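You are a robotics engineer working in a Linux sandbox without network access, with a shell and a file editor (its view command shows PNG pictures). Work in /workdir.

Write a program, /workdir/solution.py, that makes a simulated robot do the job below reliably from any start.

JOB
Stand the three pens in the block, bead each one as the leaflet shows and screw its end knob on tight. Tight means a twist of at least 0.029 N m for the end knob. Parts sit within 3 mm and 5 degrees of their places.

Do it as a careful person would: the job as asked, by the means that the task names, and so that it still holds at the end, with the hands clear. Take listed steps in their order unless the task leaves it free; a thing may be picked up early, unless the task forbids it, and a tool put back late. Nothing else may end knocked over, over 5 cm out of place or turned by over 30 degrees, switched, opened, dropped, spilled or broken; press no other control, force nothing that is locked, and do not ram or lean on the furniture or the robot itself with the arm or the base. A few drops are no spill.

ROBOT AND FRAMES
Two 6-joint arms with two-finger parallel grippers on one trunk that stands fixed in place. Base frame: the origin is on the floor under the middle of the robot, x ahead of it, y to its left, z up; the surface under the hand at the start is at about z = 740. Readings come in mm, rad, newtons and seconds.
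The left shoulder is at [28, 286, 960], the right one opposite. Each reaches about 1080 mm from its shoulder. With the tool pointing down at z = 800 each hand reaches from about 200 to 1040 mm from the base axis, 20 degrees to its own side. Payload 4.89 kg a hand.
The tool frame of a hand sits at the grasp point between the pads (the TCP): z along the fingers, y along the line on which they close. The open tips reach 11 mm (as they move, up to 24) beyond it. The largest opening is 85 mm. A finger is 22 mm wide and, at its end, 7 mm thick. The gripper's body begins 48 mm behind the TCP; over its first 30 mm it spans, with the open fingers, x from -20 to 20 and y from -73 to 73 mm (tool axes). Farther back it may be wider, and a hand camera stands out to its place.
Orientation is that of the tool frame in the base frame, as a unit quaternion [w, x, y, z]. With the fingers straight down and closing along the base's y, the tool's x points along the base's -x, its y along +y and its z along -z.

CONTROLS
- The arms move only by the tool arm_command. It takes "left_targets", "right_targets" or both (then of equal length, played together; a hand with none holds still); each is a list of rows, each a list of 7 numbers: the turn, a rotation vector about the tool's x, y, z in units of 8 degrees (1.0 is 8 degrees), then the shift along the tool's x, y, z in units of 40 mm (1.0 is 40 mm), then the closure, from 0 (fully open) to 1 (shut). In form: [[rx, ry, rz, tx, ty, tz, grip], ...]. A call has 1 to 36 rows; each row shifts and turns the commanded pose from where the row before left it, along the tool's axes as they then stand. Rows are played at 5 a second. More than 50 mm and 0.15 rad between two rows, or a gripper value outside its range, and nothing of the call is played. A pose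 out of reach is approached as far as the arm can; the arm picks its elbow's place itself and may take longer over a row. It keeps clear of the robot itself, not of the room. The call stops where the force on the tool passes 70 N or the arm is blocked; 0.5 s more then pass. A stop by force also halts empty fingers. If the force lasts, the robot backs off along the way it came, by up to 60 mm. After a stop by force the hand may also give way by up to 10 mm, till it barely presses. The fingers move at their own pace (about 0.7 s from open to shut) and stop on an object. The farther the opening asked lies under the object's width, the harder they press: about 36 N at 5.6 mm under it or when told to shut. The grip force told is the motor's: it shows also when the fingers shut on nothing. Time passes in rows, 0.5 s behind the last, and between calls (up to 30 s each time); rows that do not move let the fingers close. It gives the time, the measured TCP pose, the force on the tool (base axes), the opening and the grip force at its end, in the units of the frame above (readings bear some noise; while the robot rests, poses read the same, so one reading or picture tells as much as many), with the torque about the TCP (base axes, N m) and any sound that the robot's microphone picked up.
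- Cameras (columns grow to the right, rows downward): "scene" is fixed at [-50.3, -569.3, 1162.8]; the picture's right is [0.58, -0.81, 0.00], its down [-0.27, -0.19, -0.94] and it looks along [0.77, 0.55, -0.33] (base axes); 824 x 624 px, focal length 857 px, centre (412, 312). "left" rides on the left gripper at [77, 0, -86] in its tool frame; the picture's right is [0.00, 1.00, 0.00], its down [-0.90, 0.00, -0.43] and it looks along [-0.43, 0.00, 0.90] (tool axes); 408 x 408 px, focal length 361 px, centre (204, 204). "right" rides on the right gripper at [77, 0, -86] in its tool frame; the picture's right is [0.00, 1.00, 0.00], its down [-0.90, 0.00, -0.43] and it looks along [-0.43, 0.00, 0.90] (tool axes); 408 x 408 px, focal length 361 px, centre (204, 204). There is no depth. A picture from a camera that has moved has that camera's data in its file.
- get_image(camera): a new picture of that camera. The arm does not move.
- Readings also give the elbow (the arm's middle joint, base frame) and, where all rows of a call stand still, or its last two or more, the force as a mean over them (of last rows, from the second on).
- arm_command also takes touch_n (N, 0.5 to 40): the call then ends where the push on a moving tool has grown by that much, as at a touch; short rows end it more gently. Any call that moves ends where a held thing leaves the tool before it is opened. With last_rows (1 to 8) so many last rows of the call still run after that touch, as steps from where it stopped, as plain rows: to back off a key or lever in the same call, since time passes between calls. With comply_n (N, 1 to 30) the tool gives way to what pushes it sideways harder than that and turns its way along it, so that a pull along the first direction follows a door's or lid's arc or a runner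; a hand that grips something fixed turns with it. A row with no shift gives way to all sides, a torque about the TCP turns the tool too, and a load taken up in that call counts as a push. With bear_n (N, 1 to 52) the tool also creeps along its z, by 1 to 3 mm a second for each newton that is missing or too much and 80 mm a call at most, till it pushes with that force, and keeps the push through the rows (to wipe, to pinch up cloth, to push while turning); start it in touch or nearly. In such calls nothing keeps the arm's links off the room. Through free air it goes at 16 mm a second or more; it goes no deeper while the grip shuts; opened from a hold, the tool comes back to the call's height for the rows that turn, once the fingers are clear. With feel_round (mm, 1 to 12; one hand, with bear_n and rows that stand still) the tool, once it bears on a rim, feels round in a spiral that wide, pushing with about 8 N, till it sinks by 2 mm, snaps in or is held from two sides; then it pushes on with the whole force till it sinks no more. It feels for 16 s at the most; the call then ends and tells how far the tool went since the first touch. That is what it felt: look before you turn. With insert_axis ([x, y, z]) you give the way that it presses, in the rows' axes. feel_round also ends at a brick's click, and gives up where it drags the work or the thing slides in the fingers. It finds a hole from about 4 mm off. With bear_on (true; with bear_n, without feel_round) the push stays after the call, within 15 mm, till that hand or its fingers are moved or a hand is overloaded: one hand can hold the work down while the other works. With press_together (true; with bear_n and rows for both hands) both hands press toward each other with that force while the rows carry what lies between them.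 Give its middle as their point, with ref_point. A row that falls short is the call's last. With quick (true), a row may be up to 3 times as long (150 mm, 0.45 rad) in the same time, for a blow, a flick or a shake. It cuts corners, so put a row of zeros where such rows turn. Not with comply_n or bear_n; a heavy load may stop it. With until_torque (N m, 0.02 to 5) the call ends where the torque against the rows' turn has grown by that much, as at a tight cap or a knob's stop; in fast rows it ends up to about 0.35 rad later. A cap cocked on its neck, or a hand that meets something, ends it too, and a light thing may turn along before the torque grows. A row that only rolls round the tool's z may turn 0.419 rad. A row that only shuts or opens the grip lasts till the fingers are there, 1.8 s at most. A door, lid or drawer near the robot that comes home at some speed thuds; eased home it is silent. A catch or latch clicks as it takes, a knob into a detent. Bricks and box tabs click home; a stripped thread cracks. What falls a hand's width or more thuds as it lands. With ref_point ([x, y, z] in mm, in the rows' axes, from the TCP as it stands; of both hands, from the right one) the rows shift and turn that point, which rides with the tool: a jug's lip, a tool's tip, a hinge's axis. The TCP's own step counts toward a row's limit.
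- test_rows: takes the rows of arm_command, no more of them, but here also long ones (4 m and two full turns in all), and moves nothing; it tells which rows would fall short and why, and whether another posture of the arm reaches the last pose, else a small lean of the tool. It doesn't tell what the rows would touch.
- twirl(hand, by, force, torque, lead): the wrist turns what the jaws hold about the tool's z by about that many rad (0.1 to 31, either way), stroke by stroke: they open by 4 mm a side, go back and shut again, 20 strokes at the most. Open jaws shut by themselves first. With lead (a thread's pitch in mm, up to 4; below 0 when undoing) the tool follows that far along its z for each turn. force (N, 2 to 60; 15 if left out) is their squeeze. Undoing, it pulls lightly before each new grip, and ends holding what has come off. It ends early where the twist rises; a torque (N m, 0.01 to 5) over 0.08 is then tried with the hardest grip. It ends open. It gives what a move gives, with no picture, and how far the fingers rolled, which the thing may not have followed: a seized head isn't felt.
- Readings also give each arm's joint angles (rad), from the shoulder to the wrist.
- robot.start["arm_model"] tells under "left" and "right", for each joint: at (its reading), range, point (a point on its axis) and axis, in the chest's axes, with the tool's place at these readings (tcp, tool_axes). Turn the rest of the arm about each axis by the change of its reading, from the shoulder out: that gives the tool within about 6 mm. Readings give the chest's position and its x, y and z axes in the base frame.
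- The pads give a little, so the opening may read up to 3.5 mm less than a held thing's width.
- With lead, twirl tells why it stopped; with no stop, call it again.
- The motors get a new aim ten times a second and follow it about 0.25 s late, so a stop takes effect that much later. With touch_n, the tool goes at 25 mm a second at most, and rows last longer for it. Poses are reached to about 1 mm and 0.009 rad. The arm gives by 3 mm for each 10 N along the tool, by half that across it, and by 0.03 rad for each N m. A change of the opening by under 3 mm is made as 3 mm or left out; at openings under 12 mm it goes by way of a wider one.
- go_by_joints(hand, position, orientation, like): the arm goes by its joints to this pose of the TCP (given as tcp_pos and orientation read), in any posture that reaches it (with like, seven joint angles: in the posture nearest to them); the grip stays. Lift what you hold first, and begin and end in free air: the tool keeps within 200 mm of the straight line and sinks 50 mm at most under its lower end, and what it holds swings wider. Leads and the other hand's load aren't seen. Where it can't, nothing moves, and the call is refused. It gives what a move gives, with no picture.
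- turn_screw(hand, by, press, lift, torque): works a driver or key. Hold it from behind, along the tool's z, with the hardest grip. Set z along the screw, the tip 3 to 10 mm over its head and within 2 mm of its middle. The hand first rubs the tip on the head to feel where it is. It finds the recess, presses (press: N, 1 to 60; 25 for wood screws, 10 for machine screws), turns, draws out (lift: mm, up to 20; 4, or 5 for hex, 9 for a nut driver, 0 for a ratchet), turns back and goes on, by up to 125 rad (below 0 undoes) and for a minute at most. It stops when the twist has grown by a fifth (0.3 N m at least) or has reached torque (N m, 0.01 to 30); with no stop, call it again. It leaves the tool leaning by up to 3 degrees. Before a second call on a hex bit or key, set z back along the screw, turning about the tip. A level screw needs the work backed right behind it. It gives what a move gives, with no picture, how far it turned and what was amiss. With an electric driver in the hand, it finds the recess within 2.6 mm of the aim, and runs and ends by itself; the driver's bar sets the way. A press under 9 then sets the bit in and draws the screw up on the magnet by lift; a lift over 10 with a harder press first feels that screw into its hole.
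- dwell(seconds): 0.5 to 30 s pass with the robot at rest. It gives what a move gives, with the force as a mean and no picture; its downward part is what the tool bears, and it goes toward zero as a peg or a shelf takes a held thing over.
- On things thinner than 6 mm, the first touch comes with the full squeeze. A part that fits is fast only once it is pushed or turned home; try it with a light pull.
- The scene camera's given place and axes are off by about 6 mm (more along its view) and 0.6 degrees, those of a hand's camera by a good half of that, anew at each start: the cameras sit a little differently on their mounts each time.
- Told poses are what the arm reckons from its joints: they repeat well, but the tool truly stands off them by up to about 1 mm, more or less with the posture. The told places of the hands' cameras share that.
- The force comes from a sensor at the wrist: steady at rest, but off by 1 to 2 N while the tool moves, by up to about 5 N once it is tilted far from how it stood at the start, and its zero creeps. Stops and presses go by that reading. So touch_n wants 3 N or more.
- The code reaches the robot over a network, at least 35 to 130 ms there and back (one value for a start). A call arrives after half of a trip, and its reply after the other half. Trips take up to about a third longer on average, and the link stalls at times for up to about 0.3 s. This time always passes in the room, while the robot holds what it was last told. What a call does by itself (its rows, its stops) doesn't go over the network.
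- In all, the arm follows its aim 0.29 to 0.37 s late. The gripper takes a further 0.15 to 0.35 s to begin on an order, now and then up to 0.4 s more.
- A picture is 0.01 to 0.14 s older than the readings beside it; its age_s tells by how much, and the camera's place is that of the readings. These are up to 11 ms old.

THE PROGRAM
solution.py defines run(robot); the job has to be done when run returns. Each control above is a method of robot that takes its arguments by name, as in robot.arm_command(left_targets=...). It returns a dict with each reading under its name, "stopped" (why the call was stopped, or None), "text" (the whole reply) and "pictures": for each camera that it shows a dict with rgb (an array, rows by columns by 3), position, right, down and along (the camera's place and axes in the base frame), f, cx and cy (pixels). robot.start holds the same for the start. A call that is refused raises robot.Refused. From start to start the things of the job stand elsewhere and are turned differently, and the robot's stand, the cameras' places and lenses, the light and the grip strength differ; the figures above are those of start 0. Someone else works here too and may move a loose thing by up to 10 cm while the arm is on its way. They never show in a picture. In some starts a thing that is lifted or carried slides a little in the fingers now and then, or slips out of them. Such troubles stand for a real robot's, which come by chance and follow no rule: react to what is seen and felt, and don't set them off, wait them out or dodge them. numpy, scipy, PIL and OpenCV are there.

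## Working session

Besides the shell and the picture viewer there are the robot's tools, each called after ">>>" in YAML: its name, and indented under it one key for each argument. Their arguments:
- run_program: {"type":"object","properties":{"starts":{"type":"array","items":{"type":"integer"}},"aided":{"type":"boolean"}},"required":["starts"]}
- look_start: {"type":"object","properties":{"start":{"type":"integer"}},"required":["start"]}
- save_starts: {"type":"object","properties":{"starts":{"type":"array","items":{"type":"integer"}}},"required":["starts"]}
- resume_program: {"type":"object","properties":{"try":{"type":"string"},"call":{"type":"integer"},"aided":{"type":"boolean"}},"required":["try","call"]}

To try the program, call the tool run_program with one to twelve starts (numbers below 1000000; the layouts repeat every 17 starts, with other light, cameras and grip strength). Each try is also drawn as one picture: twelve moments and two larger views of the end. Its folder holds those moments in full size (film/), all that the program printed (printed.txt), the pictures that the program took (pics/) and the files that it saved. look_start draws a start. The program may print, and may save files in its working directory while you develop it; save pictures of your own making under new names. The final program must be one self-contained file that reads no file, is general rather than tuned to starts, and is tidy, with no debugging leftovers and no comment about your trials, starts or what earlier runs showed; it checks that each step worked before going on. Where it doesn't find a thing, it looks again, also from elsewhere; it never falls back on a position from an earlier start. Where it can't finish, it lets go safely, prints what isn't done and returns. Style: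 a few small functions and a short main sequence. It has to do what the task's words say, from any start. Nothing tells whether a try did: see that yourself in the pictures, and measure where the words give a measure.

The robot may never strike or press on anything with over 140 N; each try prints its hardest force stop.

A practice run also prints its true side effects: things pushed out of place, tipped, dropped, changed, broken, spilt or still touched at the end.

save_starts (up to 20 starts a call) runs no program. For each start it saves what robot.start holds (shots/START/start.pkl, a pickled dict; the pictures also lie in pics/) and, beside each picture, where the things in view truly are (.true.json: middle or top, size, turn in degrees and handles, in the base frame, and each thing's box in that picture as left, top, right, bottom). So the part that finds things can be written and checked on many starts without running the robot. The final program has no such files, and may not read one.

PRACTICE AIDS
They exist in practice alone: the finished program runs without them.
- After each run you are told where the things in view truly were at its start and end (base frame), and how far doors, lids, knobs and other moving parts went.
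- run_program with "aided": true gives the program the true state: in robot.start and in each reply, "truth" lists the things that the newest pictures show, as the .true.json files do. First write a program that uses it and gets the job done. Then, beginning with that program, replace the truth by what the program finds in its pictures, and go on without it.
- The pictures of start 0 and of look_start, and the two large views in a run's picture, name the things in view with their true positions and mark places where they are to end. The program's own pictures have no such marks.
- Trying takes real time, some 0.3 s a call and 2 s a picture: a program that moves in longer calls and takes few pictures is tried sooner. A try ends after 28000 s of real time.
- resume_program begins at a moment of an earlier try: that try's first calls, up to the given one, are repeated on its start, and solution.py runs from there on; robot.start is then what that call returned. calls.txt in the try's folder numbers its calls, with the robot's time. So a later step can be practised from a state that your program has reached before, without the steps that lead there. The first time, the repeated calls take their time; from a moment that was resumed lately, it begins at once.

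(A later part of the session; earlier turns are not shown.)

```bash
cd /workdir && ls && wc -l src/*.py && cat src/a_base.py src/b_view.py
```

```text
a.py
b.py
c.py
cal.pkl
cal.py
core.py
data.py
dev.py
g.py
kin.py
lib0.py
m.py
mk.py
mont.py
mounts.pkl
off.py
pics
runs
shots
solution.py
src
start0
tr.py
v
  116 src/a_base.py
  130 src/b_view.py
  260 src/c_find.py
  266 src/d_arm.py
  342 src/e_job.py
 1114 total
"""Stand three beadable pens in their block, bead them as the leaflet shows, screw the end knobs tight.

Lengths are in mm and angles in degrees, in the base frame unless said otherwise.
"""
from collections import namedtuple
from itertools import combinations, product

import cv2
import numpy as np
from scipy.optimize import least_squares
from scipy.spatial.transform import Rotation

# The leaflet: the pens from left to right as seen from the heart, their beads from the bottom up.
LEAFLET = {"pink": ("white", "pink", "purple"),
           "teal": ("yellow", "teal", "black"),
           "black": ("orange", "blue", "green")}
KNOB = "brass"
TIGHT = .029                                     # N m

# Colours as log ratios to a grey ground: lightness, red over green, yellow over blue.
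COLOURS = {"white": (.15, 0, .02), "black": (-1., 0, -.03), "blue": (-.35, -.37, -.66),
           "pink": (-.05, .43, .03), "teal": (-.35, -.76, -.39), "orange": (-.3, .48, .77),
           "yellow": (-.1, .115, .85), "green": (-.35, -.5, .26), "purple": (-.25, .26, -.36),
           "brass": (-.35, .18, .7), "walnut": (-.83, .22, .24)}

X, Y, UP = np.eye(3)
TABLE, MAT_TOP, BLOCK_TOP = 740., 748., 787.
BLOCK_SIZE, MAT_SIZE = np.array([190., 71., 47.]), np.array([270., 230., 9.5])
HOLES = np.outer([-1, 0, 1], 62 * X)
DEPTH = 40.
SEAT = BLOCK_TOP - DEPTH
BARREL, COLLAR, PEN_LENGTH = (14., 80.), 82., 135.    # from the pen's tip


class Trouble(Exception):
    """A step did not come out as it should."""


# ---------------------------------------------------------------- geometry

def unit(v):
    return v / np.maximum(np.linalg.norm(v, axis=-1, keepdims=True), 1e-9)


def turn(degrees):
    """The rotation matrix of a rotation vector."""
    return cv2.Rodrigues(np.radians(np.asarray(degrees, float)))[0]


def rotation_vector(axes):
    return Rotation.from_matrix(axes).as_rotvec(degrees=True)


def level(heading):
    """Level unit vectors with these headings."""
    a = np.radians(heading)
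    return np.stack([np.cos(a), np.sin(a), 0 * a], -1)


def bearing(v):
    return np.degrees(np.arctan2(v[1], v[0]))


def slant(v):
    """The angle between a unit vector and the vertical."""
    return np.degrees(np.arccos(np.clip(v[2], -1, 1)))


def leaning(heading, tilt):
    """The rotation that leans the vertical by tilt toward heading."""
    return turn(tilt * level(heading + 90.))


class Pose:
    def __init__(self, p, axes=np.eye(3)):
        self.p, self.axes = np.array(p, float), axes
        self.x, self.y, self.z = axes.T

    def __call__(self, points):
        return self.p + points @ self.axes.T

    def local(self, points):
        return (points - self.p) @ self.axes

    def moved(self, shift, rotation=(0, 0, 0)):
        return Pose(self.p + shift, turn(rotation) @ self.axes)

    def __matmul__(self, other):
        return Pose(self(other.p), self.axes @ other.axes)

    def inverse(self):
        return Pose(self.local(np.zeros(3)), self.axes.T)


class Shape:
    """A convex body from (height, radius) pairs about its z. It is narrowest along its y."""

    def __init__(self, profile, sides=24):
        ring = level(np.arange(sides) * 360 / sides)
        self.points = np.vstack([z * UP + r * ring for z, r in profile])
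        _, self.width, self.height = np.ptp(self.points, axis=0)


def ball(radius, height):
    top = np.arcsin(height / 2 / radius)
    return Shape([(radius * np.sin(a), radius * np.cos(a)) for a in np.linspace(-top, top, 11)])


SMALL, LARGE = ball(7.9, 14), ball(9.9, 18)
HEXAGON = Shape([(-7, 7), (-4, 10), (4, 10), (7, 7)], 6)
SHAPES = {"white": SMALL, "black": SMALL, "blue": SMALL, "pink": LARGE, "teal": LARGE, "orange": LARGE,
          "yellow": HEXAGON, "green": HEXAGON, "purple": HEXAGON, KNOB: Shape([(-7, 5), (-3, 5.8), (3, 5.9), (6.2, 4.8), (7, 3.5)])}
BARREL_SHAPE = Shape([(BARREL[0], 5), (BARREL[1], 5)])
CONE_SHAPE = Shape([(0, .8), (BARREL[0], 4.6)])
ROD_RADIUS = 1.1
ROD_SHAPE = Shape([(COLLAR + 4, ROD_RADIUS), (PEN_LENGTH, ROD_RADIUS)])


# ---------------------------------------------------------------- pictures

def finger_points(opening):
    """Points on the outside of the finger at +y, in the tool frame."""
    inner = opening / 2
    drop = 57 - np.sqrt(57 ** 2 - (inner - 5) ** 2)
    depth, half_x, outer = np.array([(-48, 20, 55 - .6 * inner), (-22, 15, 31), (0, 11.5, 18),
                                     (17, 11, 14), (18, 11, 8), (24, 11, 7)]).T
    rim = np.array([(x, y) for x in np.linspace(-1, 1, 7) for y in np.linspace(0, 1, 4) if abs(x) == 1 or y in (0, 1)])
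    return np.vstack([np.c_[rim[:, 0] * np.interp(z, depth, half_x), inner + rim[:, 1] * np.interp(z, depth, outer),
                            np.full(len(rim), z - drop)] for z in (24, 21, 17, 12, 6, 0, -7, -14, -22, -30, -39, -48)])


def opponent(rgb):
    r, g, b = np.moveaxis(rgb, -1, 0)
    return np.stack([(r + g + b) / 3, r - g, (r + g) / 2 - b], -1)


class View:
    """A hand camera's picture in log colours. Its arm's mount is the camera's true pose in the told one."""

    def __init__(self, picture, arm):
        self.arm, self.tool = arm, arm.pose
        self.told = Pose(picture["position"], np.array([picture["right"], picture["down"], picture["along"]]).T)
        self.f, self.centre = picture["f"], np.array([picture["cx"], picture["cy"]]) - .5
        rgb = cv2.GaussianBlur(picture["rgb"].astype("f"), (0, 0), .6) + 12
        self.free = np.ones(rgb.shape[:2], "f")
        for side in (1, -1):
            finger = self.project(self.tool(finger_points(arm.gap) * [1, side, 1]))
            cv2.fillConvexPoly(self.free, cv2.convexHull(finger.astype("i")), 0)
        self.free = cv2.erode(self.free, np.ones((13, 13)))
        ground = rgb[self.free > 0][::7]
        light, a, b = opponent(np.log(ground)).T
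        grey = (np.hypot(a, b) < .4) & (light >= np.quantile(light, .9) - .7)
        rgb /= np.median(ground[grey] if grey.any() else ground, 0)
        self.image, self.linear = opponent(np.log(rgb)), opponent(rgb)

    @property
    def eye(self):
        return self.told(self.arm.mount.p)

    def project(self, points):
        q = self.arm.mount.local(self.told.local(points))
        return self.centre + self.f * q[..., :2] / np.maximum(q[..., 2:], 1)

    def read(self, pixels, image=None):
        """The image's values at these pixel places, zero outside it."""
        image = self.image if image is None else image
        count = pixels.size // 2
        table = np.zeros((count // 256 + 1, 256, 2), "f")
        table.reshape(-1, 2)[:count] = pixels.reshape(-1, 2)
        values = cv2.remap(image, table, None, cv2.INTER_LINEAR).reshape((-1,) + image.shape[2:])
        return values[:count].reshape(pixels.shape[:-1] + image.shape[2:])

    def colours(self, points):
        return self.read(self.project(points))

    def shows(self, points):
        return self.read(self.project(points), self.free) > .99


def likeness(values, colour):
    """How well these log colours agree with a named colour, from 0 to 1."""
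    light, *chroma = COLOURS[colour]
    strength = float(np.hypot(*chroma))
    u, v = np.float32(chroma) / strength
    dl, da, db = np.moveaxis(values - np.float32(COLOURS[colour]), -1, 0)
    if colour == "black":
        dl = np.maximum(dl, 0)
    return np.exp(-.5 * ((dl / (.3 if strength < .1 else .6)) ** 2 + ((da * u + db * v) / (.12 + .2 * strength)) ** 2
                         + ((db * u - da * v) / .1) ** 2))


def contrast(a, b):
    """The difference of two log colours; lightness counts for less, since shadows change it."""
    d = (a - b) ** 2
    return np.sqrt(.25 * d[..., 0] + d[..., 1] + d[..., 2])


def outline(view, pose, shape, count=48):
    """Body points along the shape's outline in a view, with their pixel places and outward normals."""
    pixels = view.project(pose(shape.points))
    order = cv2.convexHull(pixels.astype("f"), returnPoints=False)[:, 0]
    start, end = order, np.roll(order, -1)
    sides = pixels[end] - pixels[start]
    along = np.r_[0, np.cumsum(np.linalg.norm(sides, axis=1))]
    place = np.interp((np.arange(count) + .5) * along[-1] / count, along, np.arange(len(along)))
    k, share = place.astype(int), place[:, None] % 1
    points = (1 - share) * shape.points[start[k]] + share * shape.points[end[k]]
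    return points, view.project(pose(points)), unit(sides[k][:, ::-1] * [1, -1])


def edges(view, pixels, normals, colour, reach):
    """How far along each normal the colour ends, and a weight for each of these edges."""
    steps = np.arange(-reach - 2, reach + 2.01, .5)
    lines = pixels[:, None] + steps[:, None] * normals[:, None]
    like, values = likeness(view.read(lines), colour), view.read(lines, view.linear)
    gate = np.minimum(2 * like[:, :-8] + .02, 1) * np.minimum(1.7 - 1.5 * like[:, 8:], 1)
    strength = contrast(values[:, 5:-3], values[:, 3:-5]) * gate
    steps = steps[4:-4]
    best = (strength * np.exp(-.5 * (steps / reach) ** 2)).argmax(1)
    near = strength ** 3 * (abs(steps - steps[best, None]) < 1.1) + 1e-18
    peak = strength.max(1)
    weight = np.minimum(peak / max(np.median(peak), .01), 1)
    return near @ steps / near.sum(1), weight * (view.read(pixels, view.free) > .99)


def fit_outline(views, pose, pieces, slack, reaches=(7, 4, 3, 2, 2), axes=np.eye(3)):
    """Move a body of (shape, colour) pieces until their outlines lie on those colours' edges in all views.

    slack is how far it is expected to shift along and turn about each of the axes.
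    Returns the pose and the share of the outline that found an edge.
    """
    moves = np.kron(np.eye(2), axes.T) * np.array(slack)[:, None]
    for reach in reaches:
        rows, found = [], []
        for view, (shape, colour) in product(views, pieces):
            points, pixels, normals = outline(view, pose, shape)
            probes = [view.project(pose.moved(d[:3], d[3:])(points)) for d in moves / 20]
            rows.append(np.einsum("knd,nd->nk", probes - pixels, normals) * 20)
            found.append(edges(view, pixels, normals, colour, reach))
        slope, (offset, weight) = np.vstack(rows), np.hstack(found)
        step = np.zeros(6)
        for spread in (reach, reach / 2, .7, .5):
            w = weight / (1 + ((offset - slope @ step) / spread) ** 2)
            step = np.linalg.solve(slope.T * w @ slope + np.eye(6), slope.T * w @ offset)
        pose = pose.moved(*(step @ moves).reshape(2, 3))
    return pose, np.mean((weight > .15) * np.exp(-.5 * ((offset - slope @ step) / .6) ** 2))
```

```bash
cd /workdir && cat src/c_find.py
```

```text
def grid(xs, ys, z=0.):
    x, y = np.meshgrid(xs, ys, indexing="ij")
    return np.stack([x, y, np.full(x.shape, z)], -1)


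# ---------------------------------------------------------------- finding things on the table

CELL = 2.
PLAN = grid(np.arange(300, 1000, CELL), np.arange(-520, 520, CELL))


def mosaic(views, height):
    """The plane at this height seen from above, each place from the view that faces it best."""
    points = PLAN + height * UP
    facing = np.array([view.shows(points) * unit(view.eye - points)[..., 2] for view in views])
    best = facing.argmax(0)
    return sum(view.colours(points) * ((best == k) & (facing[k] > 0))[..., None] for k, view in enumerate(views))


def shifted(image, offset):
    return np.roll(image, tuple(-np.round(offset[:2] / CELL).astype(int)), (0, 1))


def best_match(score, headings, height):
    """The pose at which score(axes), a map over the plan, is highest, and that score."""
    peaks = []
    for heading in headings:
        values = score(turn(heading * UP))
        peaks.append((values.max(), values.argmax(), heading))
    value, cell, heading = max(peaks)
    return Pose(PLAN.reshape(-1, 3)[cell] + height * UP, turn(heading * UP)), value


def find_block(views):
    """The middle of the block's top: three dark holes in a row, each ringed by walnut."""
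    plan = mosaic(views, BLOCK_TOP)
    light, wood = cv2.blur(plan[..., 0], (3, 3)), likeness(cv2.blur(plan, (3, 3)), "walnut")
    ring = 11 * level(np.arange(0, 360, 45))
    dark = np.min([shifted(light, d) for d in ring], 0) - light
    holes = cv2.blur(np.sqrt(np.clip(dark, 0, 1.2) * np.mean([shifted(wood, d) for d in ring], 0)), (3, 3))
    block, score = best_match(lambda axes: np.prod([shifted(holes, axes @ d) for d in HOLES], 0),
                              np.arange(0, 180, 2), BLOCK_TOP)
    if score < .2:
        raise Trouble("the block is not in sight")
    return block


def hole_pixel(view, place):
    """Where the middle of an empty hole near this place is in the picture, or None."""
    patch = grid(*2 * [np.arange(-10, 10.1, .25)])
    ring = level(np.arange(0, 360, 15))
    light = cv2.blur(view.colours(place + patch)[..., 0], (25, 25))
    place = place + patch.reshape(-1, 3)[light.argmin()]
    for _ in range(4):
        wood = np.median(view.colours(place + 8.5 * ring)[:, 0])
        dark = np.clip((.7 - np.exp(view.colours(place + patch)[..., 0] - wood)) / .2, 0, 1)
        dark *= np.linalg.norm(patch, axis=-1) < 7
        place = place + np.tensordot(dark, patch, 2) / (dark.sum() + 1e-9)
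    if 70 < dark.sum() / 16 < 115 and view.shows(place + 8 * ring).all():
        return view.project(place)


def sight_holes(views, block):
    return [(view, hole, pixel) for view in views for hole in HOLES
            if (pixel := hole_pixel(view, block(hole))) is not None]


def calibrate(arm, views, block):
    """Fit the camera's mount and the block's pose to the holes as they are seen from several sides."""
    seen = sight_holes(views, block)

    def misfit(x):
        arm.mount = Pose(x[:3], turn(x[3:6]))
        pose = block.moved(x[6:9], x[9] * UP)
        return np.concatenate([view.project(pose(hole)) - pixel for view, hole, pixel in seen]
                              + [.2 * x / [2.5, 2.5, 4, .25, .25, .25, 9, 9, 1, 5]])
    x = least_squares(misfit, np.zeros(10), loss="soft_l1", f_scale=.3).x
    if len(seen) < 12 or np.median(abs(misfit(x)[:-10])) > .4:
        arm.mount = Pose((0, 0, 0))
        raise Trouble(f"the {arm.name} camera does not see the block's holes well")
    return block.moved(x[6:9], x[9] * UP)


def heart_side(views, block):
    """The block's pose turned so that the heart faces its -y, which puts the leaflet's left pen at -x."""
    patch = grid(np.linspace(-5, 5, 5), np.linspace(-4, 4, 5)).reshape(-1, 3)[:, [0, 2, 1]] - [0, 35.5, 22]
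    votes = []
    for pose in (block, block.moved(0, 180 * UP)):
        for view in views:
            spots = pose(np.array([patch, patch + 35 * X, patch - 35 * X]))
            if unit(view.eye - spots[0, 0]) @ -pose.y > .2 and view.shows(spots).all():
                heart, *beside = np.median(view.colours(spots)[..., 0], 1)
                votes.append((heart - min(beside) > .45) == (pose is block))
    if len(votes) < 2 or abs(np.mean(votes) - .5) < .2:
        raise Trouble("the block's heart is not in sight")
    return block if np.mean(votes) > .5 else block.moved(0, 180 * UP)


def find_mat(views):
    """The middle of the bead mat's top, from its narrow wooden rim."""
    warmth = mosaic(views, MAT_TOP)[..., 2]
    rim = cv2.blur(np.minimum(cv2.morphologyEx(warmth, cv2.MORPH_TOPHAT, np.ones((6, 6))), .2), (2, 2), anchor=(0, 0))
    marks = [np.array(d) * (MAT_SIZE - 5) / 2 for t in np.linspace(-.9, .9, 9)
             for d in ((t, 1, 0), (t, -1, 0), (1, t, 0), (-1, t, 0))]
    mat, score = best_match(lambda axes: sum(shifted(rim, axes @ d) for d in marks) / len(marks),
                            np.arange(0, 180, 1.5), MAT_TOP)
    if score < .07:
        raise Trouble("the bead mat is not in sight")
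    return mat


def find_barrel(views, colour, height):
    """The middle of a lying pen's barrel as it appears at this height, with its x along the pen."""
    like = cv2.blur(likeness(mosaic(views, height), colour), (3, 3))

    def score(axes):
        line = sum(shifted(like, axes[:, 0] * t) for t in np.linspace(-28, 28, 8)) / 8
        beside = np.maximum(shifted(line, 13 * axes[:, 1]), shifted(line, -13 * axes[:, 1]))
        return line - beside - .15 * (shifted(like, 40 * axes[:, 0]) + shifted(like, -40 * axes[:, 0]))
    barrel, score = best_match(score, np.arange(0, 180, 3), height)
    if score < .3:
        raise Trouble(f"the {colour} pen is not in sight")
    return barrel


def crossing(eyes, points):
    """The point nearest to the rays from these eyes through these points."""
    across = [np.eye(3) - np.outer(d, d) for d in unit(np.array(points) - eyes)]
    return np.linalg.solve(sum(across), sum(a @ eye for a, eye in zip(across, eyes)))


def pointing(p, z):
    """A pose at p with this z and a level y."""
    return Pose(p, leaning(bearing(z), slant(z)) @ turn(bearing(z) * UP))


def pen_pieces(colour):
    return [(BARREL_SHAPE, colour), (ROD_SHAPE, KNOB), (CONE_SHAPE, KNOB)]


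def sight_pen(views, colour):
    """A lying pen's rough pose (at its tip, z toward the rod) from high views."""
    barrel = find_barrel(views, colour, TABLE + 18)
    rod = np.outer(np.arange(COLLAR + 20, PEN_LENGTH - 5, 2), UP)
    ways = [pointing(barrel.p - np.mean(BARREL) * z, z) for z in (barrel.x, -barrel.x)]

    def shine(pen):
        return sum(np.median([likeness(view.colours(pen(rod + d * Y)), KNOB) for d in range(-6, 7)], 1).max()
                   for view in views if view.shows(pen(rod)).all())
    return max(ways, key=shine)


def measure_pen(views, colour, height):
    """A lying pen's pose from close views."""
    barrels = [find_barrel([view], colour, height) for view in views]
    half, middle = np.ptp(BARREL) / 2, np.mean(BARREL)
    a, b = (crossing([view.eye for view in views], [q.p + s * np.sign(q.x @ barrels[0].x) * q.x for q in barrels])
            for s in (-half, half))
    pen = pointing((a + b) / 2 - middle * unit(b - a), unit(b - a))
    pen, _ = fit_outline(views, pen, [(BARREL_SHAPE, colour)], (3, 3, 3, 2, 2, 2), (10, 6, 4))
    (quality, pen), (other, _) = sorted(
        (fit_outline(views, way, pen_pieces(colour), (3, 3, 3, 2, 2, 2))[::-1]
         for way in (pen, pointing(pen(2 * middle * UP), -pen.z))), key=lambda fit: -fit[0])
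    if quality < .45 or other > .85 * quality:
        raise Trouble(f"the {colour} pen is not seen clearly")
    return pointing(pen.p, pen.z)


def blob_scores(view, points):
    """For each kind of part, how much the view looks as if one had its middle at each of these points."""
    middles = view.project(points)
    spokes = view.f / view.told.local(points)[:, 2, None] * level(np.arange(0, 360, 30))[:, None, :2]
    scores = {}
    for shape in set(SHAPES.values()):
        inside, limb, outside = (middles + spokes * (shape.width / 2 + d) for d in (-2.7, -.3, 3.3))
        ground = view.read(outside)
        steps = np.maximum(contrast(view.read(inside), ground), contrast(view.read(limb), ground))
        edge = 1 / np.mean(1 / (.01 + steps), 0)
        for kind in (kind for kind in SHAPES if SHAPES[kind] is shape):
            like = likeness(view.image, kind)
            spill = 0 if kind == "white" else view.read(outside, like).mean(0)
            scores[kind] = edge * (view.read(inside, like).mean(0) * (1 - spill)) ** 2
    return scores


def spot_parts(views, ground, possible):
    """For each kind of part its likely places as (score, place). ground holds a point for each cell of the plan."""
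    points = ground + 7 * UP
    totals, seen = {kind: 0 for kind in SHAPES}, .5
    for view in views:
        shown = view.shows(points) & possible
        seen = seen + shown
        for kind, values in blob_scores(view, points[shown]).items():
            score = np.zeros(shown.shape, "f")
            score[shown] = values
            totals[kind] += (score + cv2.dilate(score, np.ones((3, 3)))) / 2
    places = {}
    for kind, total in totals.items():
        score = total / seen
        peaks = (score == cv2.dilate(score, np.ones((11, 11)))) & (score > .015)
        places[kind] = sorted(zip(score[peaks], points[peaks]), key=lambda found: -found[0])[:6]
    return places


def bore_evidence(views, kind, centre, axes):
    """For each of these axes, how well dark mouths show where that would put the part's bore."""
    ring = level(np.arange(0, 360, 45))
    across = unit(np.cross(axes, (.01, .02, 1)))
    rings = ring[:, :1] * across[:, None] + ring[:, 1:2] * np.cross(axes, across)[:, None]
    evidence = 0
    for view, end in product(views, (-1,) if kind == KNOB else (-1, 1)):
        mouths = centre + end * SHAPES[kind].height / 2 * axes
        facing = np.clip(end * axes @ unit(view.eye - centre) - .1, 0, .5) * 2
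        inner, outer = (view.colours(mouths[:, None] + r * rings)[..., 0] for r in (1.1, 3.3))
        evidence += facing * (np.tanh((np.quantile(outer, .3, axis=1) - inner.mean(1)) / .5) - .2)
    return evidence / len(views)


def measure_part(views, kind, place):
    """The pose of a loose bead or knob near this place, its z along the bore, from close views."""
    shape = SHAPES[kind]
    blob = shape if shape in (SMALL, LARGE) else ball(shape.width / 2 + 1, 13)
    centre = fit_outline(views, Pose(place), [(blob, kind)], (3, 3, 3, 0, 0, 0), (10, 7, 4, 3))[0].p
    spiral = np.arange(6000)
    height = 1 - spiral / 3000
    axes = level(spiral * 137.508) * np.sqrt(1 - height ** 2)[:, None] + np.outer(height, UP)
    bore = axes[bore_evidence(views, kind, centre, axes).argmax()]
    starts = [pointing(centre, bore)]
    if blob is not shape:
        lying = product((90, 129) if kind == KNOB else (90,), range(0, 360 if kind == KNOB else 180, 30))
        starts += [pointing(centre, leaning(heading, tilt) @ UP) for tilt, heading in [(0, 0), *lying]]
    fits = []
    for start, roll in product(starts, (0, 15, 30, 45) if shape is HEXAGON else (0,)):
        slack = (1, 1, 1) + 3 * (0 if blob is shape else 4 if shape is HEXAGON else .7,)
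        pose, quality = fit_outline(views, start.moved(0, roll * start.z), [(shape, kind)], slack, (3, 3, 2, 2))
        fits.append((quality + .4 * bore_evidence(views, kind, pose.p, pose.z[None])[0], quality, pose))
    _, quality, pose = max(fits, key=lambda fit: fit[0])
    if quality < .45:
        raise Trouble(f"the {kind} part is not where it seemed to be")
    if kind != KNOB and pose.z[2] < 0:
        pose = pose.moved(0, 180 * pose.x)
    return pose


def measure_rod(views, seat, covered):
    """The pose of the pen that stands at this seat, from the rod above the height that beads cover."""
    def shine(points):
        sides = [[likeness(view.colours(points + d * view.told.x), KNOB) for d in (0, -2.6, 2.6)] for view in views]
        return np.mean([middle - (left + right) / 2 for middle, left, right in sides], 0)
    axes = unit(grid(*2 * [np.arange(-8, 8.1, .4)], PEN_LENGTH).reshape(-1, 3))
    bare = np.linspace(max(covered + 2, PEN_LENGTH - 25), PEN_LENGTH - 1, 8)
    axis = axes[shine(seat + axes[:, None] * bare[:, None]).mean(1).argmax()]
    rod = Shape([(covered, ROD_RADIUS), (PEN_LENGTH, ROD_RADIUS)])
    pen, quality = fit_outline(views, pointing(seat, axis), [(rod, KNOB)], (.3, .3, .7, .4, .4, 0), (3, 2, 2))
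    within, beyond = (shine(pen(np.outer(heights, UP))).mean() for heights in (bare, PEN_LENGTH + np.arange(7, 12)))
    if quality < .3 or within < .1 or beyond > .6 * within:
        raise Trouble("no pen is seen seated in the hole")
    return pen
```

```bash
cd /workdir && cat src/d_arm.py
```

```text
# ---------------------------------------------------------------- the arms

WIDE = 85.                                       # the fingers' largest opening
TIP = 24.                                        # how far the nearly shut fingers reach beyond the TCP
EYE, SIGHT = np.array([77., 0, -86]), np.array([-.43, 0, .903])    # the hand camera, in the tool frame
Load = namedtuple("Load", "kind pose")           # a held part or pen ("pink pen"), its pose in the tool frame
Posture = namedtuple("Posture", "reachable spin links")


def attitude(spin, tilt=0.):
    """Tool axes: the camera faces the heading spin, and the fingers lean that way by tilt."""
    return leaning(spin, -tilt) @ turn(spin * UP) @ np.diag([-1., 1, -1])


def box_points(*spans):
    """Points about 12 mm apart on the faces of a box given by its three spans."""
    points = np.array(list(product(*(np.linspace(a, b, int((b - a) / 12) + 2) for a, b in spans))))
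    return points[np.isclose(points[..., None], np.array(spans)).any((1, 2))]


# The gripper's body, the box on its back, the camera and the wrist, each 3 mm oversize.
HAND = np.vstack([box_points((-23, 23), (-70, 70), (-88, -48)), box_points((-60, -33), (-21, 21), (-128, -82)),
                  box_points((61, 103), (-17, 17), (-123, -80)),
                  Shape([(z, 41 if z > -150 else 50) for z in range(-290, -80, 18)], 16).points])


class Arm:
    def __init__(self, robot, name, side):
        self.robot, self.name, self.side = robot, name, side
        self.shoulder = np.array([60., 420. * side, 960.])
        self.home = Pose((330, 540 * side, 1060), attitude(0))
        self.mount = Pose((0, 0, 0))
        self.block = None                        # the block as this arm's own camera places it
        self.opening, self.load = WIDE, None
        self.note(robot.start)
        self.aim = self.pose

    def note(self, reply):
        w, *xyz = reply[f"{self.name}_orientation"]
        self.pose = Pose(reply[f"{self.name}_tcp_pos"], Rotation.from_quat([*xyz, w]).as_matrix())
        self.gap, self.twist = reply[f"{self.name}_finger_gap"], reply[f"{self.name}_ft_torque"][2]

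    def outward(self, place):
        """The heading of the arm's plane when its wrist is over this place. The wrist rolls 170 either way from it."""
        d = place - self.shoulder
        return bearing(d) + self.side * np.degrees(np.arcsin(min(1, 134 / np.hypot(*d[:2]))))

    def posture(self, tool):
        """Whether the arm reaches a tool pose, about what spin the wrist's roll gives it, and the links as rods."""
        wrist = tool.p - 242 * tool.z
        heading = self.outward(wrist)
        out, across = level(heading), level(heading + 90)
        knuckle = unit(np.cross(tool.z, across))
        roll = np.degrees(np.arctan2(-tool.y @ knuckle, -tool.x @ knuckle))
        forearm_end = wrist - 100 * knuckle + 127 * self.side * across
        u, v = (forearm_end - self.shoulder) @ out, forearm_end[2] - self.shoulder[2]
        span = np.hypot(u, v)
        rise = np.arctan2(v, u) + np.arccos(np.clip((425 ** 2 + span ** 2 - 392 ** 2) / (850 * span), -1, 1))
        elbow = self.shoulder + 425 * (np.cos(rise) * out + np.sin(rise) * UP)
        links = [(elbow - 150 * self.side * across, elbow, 65), (elbow, forearm_end, 45),
                 (forearm_end, wrist - 100 * knuckle, 48), (wrist - 120 * knuckle, wrist, 48),
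                 (wrist - 20 * tool.z, tool(-105 * UP), 42), (tool(EYE - 14 * UP), tool(-100 * UP), 26)]
        return Posture(250 < span < 808 and abs(roll) < 160 and abs(tool.z @ across) < .93, heading - roll, links)

    def reaches(self, tool):
        return self.posture(tool).reachable

    def line(self, start, end, step=45.):
        """The poses of a straight move that keeps to the wrist's range of roll."""
        ends = []
        for tool in (start, end):
            lean = unit(np.cross(tool.z, UP)) * slant(-tool.z)
            spin, near = bearing(-turn(-lean) @ tool.x), self.posture(tool).spin
            ends.append(np.r_[tool.p, lean, near + (spin - near + 180) % 360 - 180])
        d = ends[1] - ends[0]
        count = int(max(np.linalg.norm(d[:3]) / step, (np.linalg.norm(d[3:6]) + abs(d[6])) / 8)) + 1
        return [Pose(q[:3], turn(q[3:6]) @ attitude(q[6])) for q in np.linspace(*ends, count + 1)[1:]]

    def play(self, path, **options):
        """Move through these poses. Tells whether a touch or twist that the options ask for ended the move."""
        rows = [[*rotation_vector(a.axes.T @ b.axes) / 8, *a.local(b.p) / 40, 1 - self.opening / WIDE]
                for a, b in zip([self.aim] + path, path)]
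        for first in range(0, len(rows), 36):
            targets = {f"{self.name}_targets": np.array(rows[first:first + 36]).tolist()}
            reply = self.robot.arm_command(**targets, **options)
            self.note(reply)
            if reply["stopped"]:
                break
        miss = self.pose.p - path[-1].p
        if reply["stopped"] or np.linalg.norm(miss) > 4:
            self.aim = self.pose
            if not (options and reply["stopped"]):
                raise Trouble(f"the {self.name} arm did not get there: {reply['stopped'] or 'it fell short'}")
        else:
            self.aim = path[-1].moved(.3 * miss, .3 * rotation_vector(self.pose.axes @ path[-1].axes.T))
        return bool(reply["stopped"])

    def go(self, tool):
        self.play(self.line(self.aim, tool))

    def feel(self, tool, step=2.):
        """Creep to a pose. Tells whether a touch ended the move early."""
        return self.play(self.line(self.aim, tool, step), touch_n=3)

    def lift(self, height):
        self.go(self.aim.moved(height * UP))

    def grip(self, opening):
        self.opening = opening
        self.note(self.robot.arm_command(**{f"{self.name}_targets": [6 * [0.] + [1 - opening / WIDE]]}))

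    def release(self, opening):
        self.grip(opening)
        self.load = None

    def snap(self):
        return View(self.robot.get_image(camera=self.name)["pictures"][self.name], self)


def arms_apart(first, second):
    """The least gap between two postures' links."""
    a, b = (np.array([(*p, radius) for start, end, radius in posture.links for p in np.linspace(start, end, 12)])
            for posture in (first, second))
    return (np.linalg.norm(a[:, None, :3] - b[:, :3], axis=2) - a[:, None, 3] - b[:, 3]).min()


# ---------------------------------------------------------------- what stands where

def box_distance(points, pose, low, high):
    q = pose.local(points)
    q = np.maximum(np.array(low) - q, q - np.array(high))
    return np.linalg.norm(np.maximum(q, 0), axis=-1) + np.minimum(q.max(-1), 0)


def stack_height(beads):
    """How far above the pen's tip these beads end."""
    return COLLAR + sum(SHAPES[kind].height for kind in beads)


class Scene:
    """What is known of the table, and moves that keep clear of it."""

    def __init__(self, robot):
        self.arms = [Arm(robot, "left", 1), Arm(robot, "right", -1)]
        self.block = self.mat = None
        self.back = np.inf                       # beyond this x the leaflet leans back
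        self.cradles = []                        # the poses of the pens as they lay in the rack
        self.lying = {}                          # pen colour: pose
        self.standing = {}                       # pen colour: what is on it so far
        self.loose = {kind: [] for kind in SHAPES}    # likely places as (score, place), the best first

    def other(self, arm):
        return self.arms[arm is self.arms[0]]

    def seat(self, colour, arm=None):
        """Where this pen's tip stands in the block."""
        return (arm and arm.block or self.block)(HOLES[list(LEAFLET).index(colour)] - DEPTH * UP)

    def left_over(self, kind):
        """How many parts of a kind still lie loose."""
        taken = [part for parts in self.standing.values() for part in parts]
        taken += [arm.load.kind for arm in self.arms if arm.load]
        return (len(LEAFLET) if kind == KNOB else 1) - taken.count(kind)

    def ground(self, points, margin=0.):
        """The height of the table, mat or block under these points, each grown by the margin."""
        def within(pose, size):
            return (abs(pose.local(points)[..., :2]) < size[:2] / 2 + margin).all(-1)
        return np.select([within(self.block, BLOCK_SIZE), within(self.mat, MAT_SIZE - 10 - 4 * margin),
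                          within(self.mat, MAT_SIZE)], [BLOCK_TOP, MAT_TOP, TABLE + MAT_SIZE[2]], TABLE)

    def room(self, points, but=None, fixed=False):
        """How far each point is from the things on the table, but for the one lying at a given place."""
        gaps = [box_distance(points, self.block, BLOCK_SIZE * (-.5, -.5, -1), BLOCK_SIZE * (.5, .5, 0)),
                (self.back - points[..., 0]) * .94 + (points[..., 2] - TABLE) * .34]
        gaps += [box_distance(points, pen, (low, -27, near), (20, 27, far))
                 for pen in self.cradles for low, near, far in ((15, 0, 101), (-3, 17, 25), (-3, 72, 80))]
        for pen in self.lying.values():
            if but is None or np.linalg.norm(pen.p - but) > 15:
                gaps.append(box_distance(points, pen, 5 * UP, PEN_LENGTH * UP) - 6)
        for colour in self.standing:
            gaps.append(box_distance(points, Pose(self.seat(colour)), 0 * UP, (PEN_LENGTH - 3) * UP) - 13)
        for kind in [] if fixed else SHAPES:
            gaps += [np.linalg.norm(points - place, axis=-1) - SHAPES[kind].width / 2 - 2.5
                     for _, place in self.loose[kind][:self.left_over(kind)]
                     if but is None or np.linalg.norm(place - but) > 9]
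        return np.min(gaps, 0)

    def clearance(self, tool, opening, but=None, load=None):
        """The hand's least gap to the things on the table, and its least height over the ground."""
        finger = finger_points(opening)
        points = [HAND, finger, finger * (1, -1, 1)]
        if load and load.kind not in SHAPES:
            points.append(load.pose(np.outer(np.arange(0, PEN_LENGTH + 1, 5), UP)))
        points = tool(np.vstack(points))
        return self.room(points, but).min(), (points[:, 2] - self.ground(points, 2)).min()

    def overhead(self, arm, tool):
        """The pose right above this one in which the hand and its load pass over the pens."""
        hang = TIP + 3 if slant(-tool.z) < 25 and not (arm.load and arm.load.kind not in SHAPES) else 70
        return tool.moved(max(0, SEAT + PEN_LENGTH + 15 + hang - tool.p[2]) * UP)

    def can_visit(self, arm, tool):
        return arm.reaches(tool) and arm.reaches(self.overhead(arm, tool))

    def travel(self, arm, tool):
        """Bring a hand to a pose: straight if that way is clear, else over the pens."""
        path = arm.line(arm.aim, tool, 12)
        if self.mat is None or all(min(self.clearance(q, arm.opening, load=arm.load)) > 6 for q in path):
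            return arm.go(tool)
        stops = [arm.aim, self.overhead(arm, arm.aim), self.overhead(arm, tool), tool]
        arm.play([q for a, b in zip(stops, stops[1:]) for q in arm.line(a, b)])

    def park(self, arm):
        if np.linalg.norm(arm.aim.p - arm.home.p) > 10:
            arm.go(self.overhead(arm, arm.aim))
            arm.go(arm.home)

    def call(self, arm):
        """Make way for this arm."""
        self.park(self.other(arm))
        return arm

    def viewpoint(self, arm, target, spin, distance, tilt=0):
        """A clear pose from which the camera faces the target, as (cost, pose), or None."""
        for more, lean in sorted(product((0, 40, 80, 130), (0, 12, 24, 36, 48)), key=lambda m: m[0] + 3 * m[1]):
            axes = leaning(bearing(target - arm.shoulder), -lean) @ attitude(spin, tilt)
            tool = Pose(target - axes @ (EYE + (distance + more) * SIGHT), axes)
            sight = target + np.outer(np.arange(30, 120, 8), unit(tool(EYE) - target))
            if (self.can_visit(arm, tool) and (self.ground(sight, 7) < sight[:, 2]).all()
                    and min(self.clearance(tool, arm.opening, load=arm.load)) > 5):
                return more + 3 * lean, tool

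    def look_around(self, arm, target, distance):
        """Three pictures of a place from sides as far apart as may be."""
        spins = arm.outward(target) + np.arange(-150, 151, 30)
        options = [(spin, *found) for spin in spins if (found := self.viewpoint(arm, target, spin, distance))]
        if len(options) < 3:
            raise Trouble(f"the {arm.name} hand can't get a look at {np.round(target)}")
        best = min(combinations(options, 3), key=lambda three: sum(
            cost + 25 * abs(spin - arm.outward(target)) / 150 for spin, cost, _ in three) / 400
            + np.linalg.norm(sum(level(spin) for spin, _, _ in three)))
        views = []
        for _, _, tool in best:
            self.travel(arm, tool)
            views.append(arm.snap())
        return views

    def notice(self, views):
        """Bring the likely places of loose parts up to date where these pictures show the table."""
        ground = PLAN + self.ground(PLAN)[..., None] * UP
        for kind, found in spot_parts(views, ground, self.room(ground + 8 * UP, fixed=True) > 5).items():
            def shown(place):
                return sum(view.shows(place + 12 * level(np.arange(0, 360, 90))).all() for view in views) > 1
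            kept = [old for old in self.loose[kind]
                    if not shown(old[1]) and all(np.linalg.norm(old[1] - new[1]) > 15 for new in found)]
            self.loose[kind] = sorted(kept + found, key=lambda entry: -entry[0])

    def forget(self, kind, place):
        self.loose[kind] = [entry for entry in self.loose[kind] if np.linalg.norm(entry[1] - place) > 12]

    def remember(self, kind, place):
        self.forget(kind, place)
        self.loose[kind].insert(0, (1., place))
```

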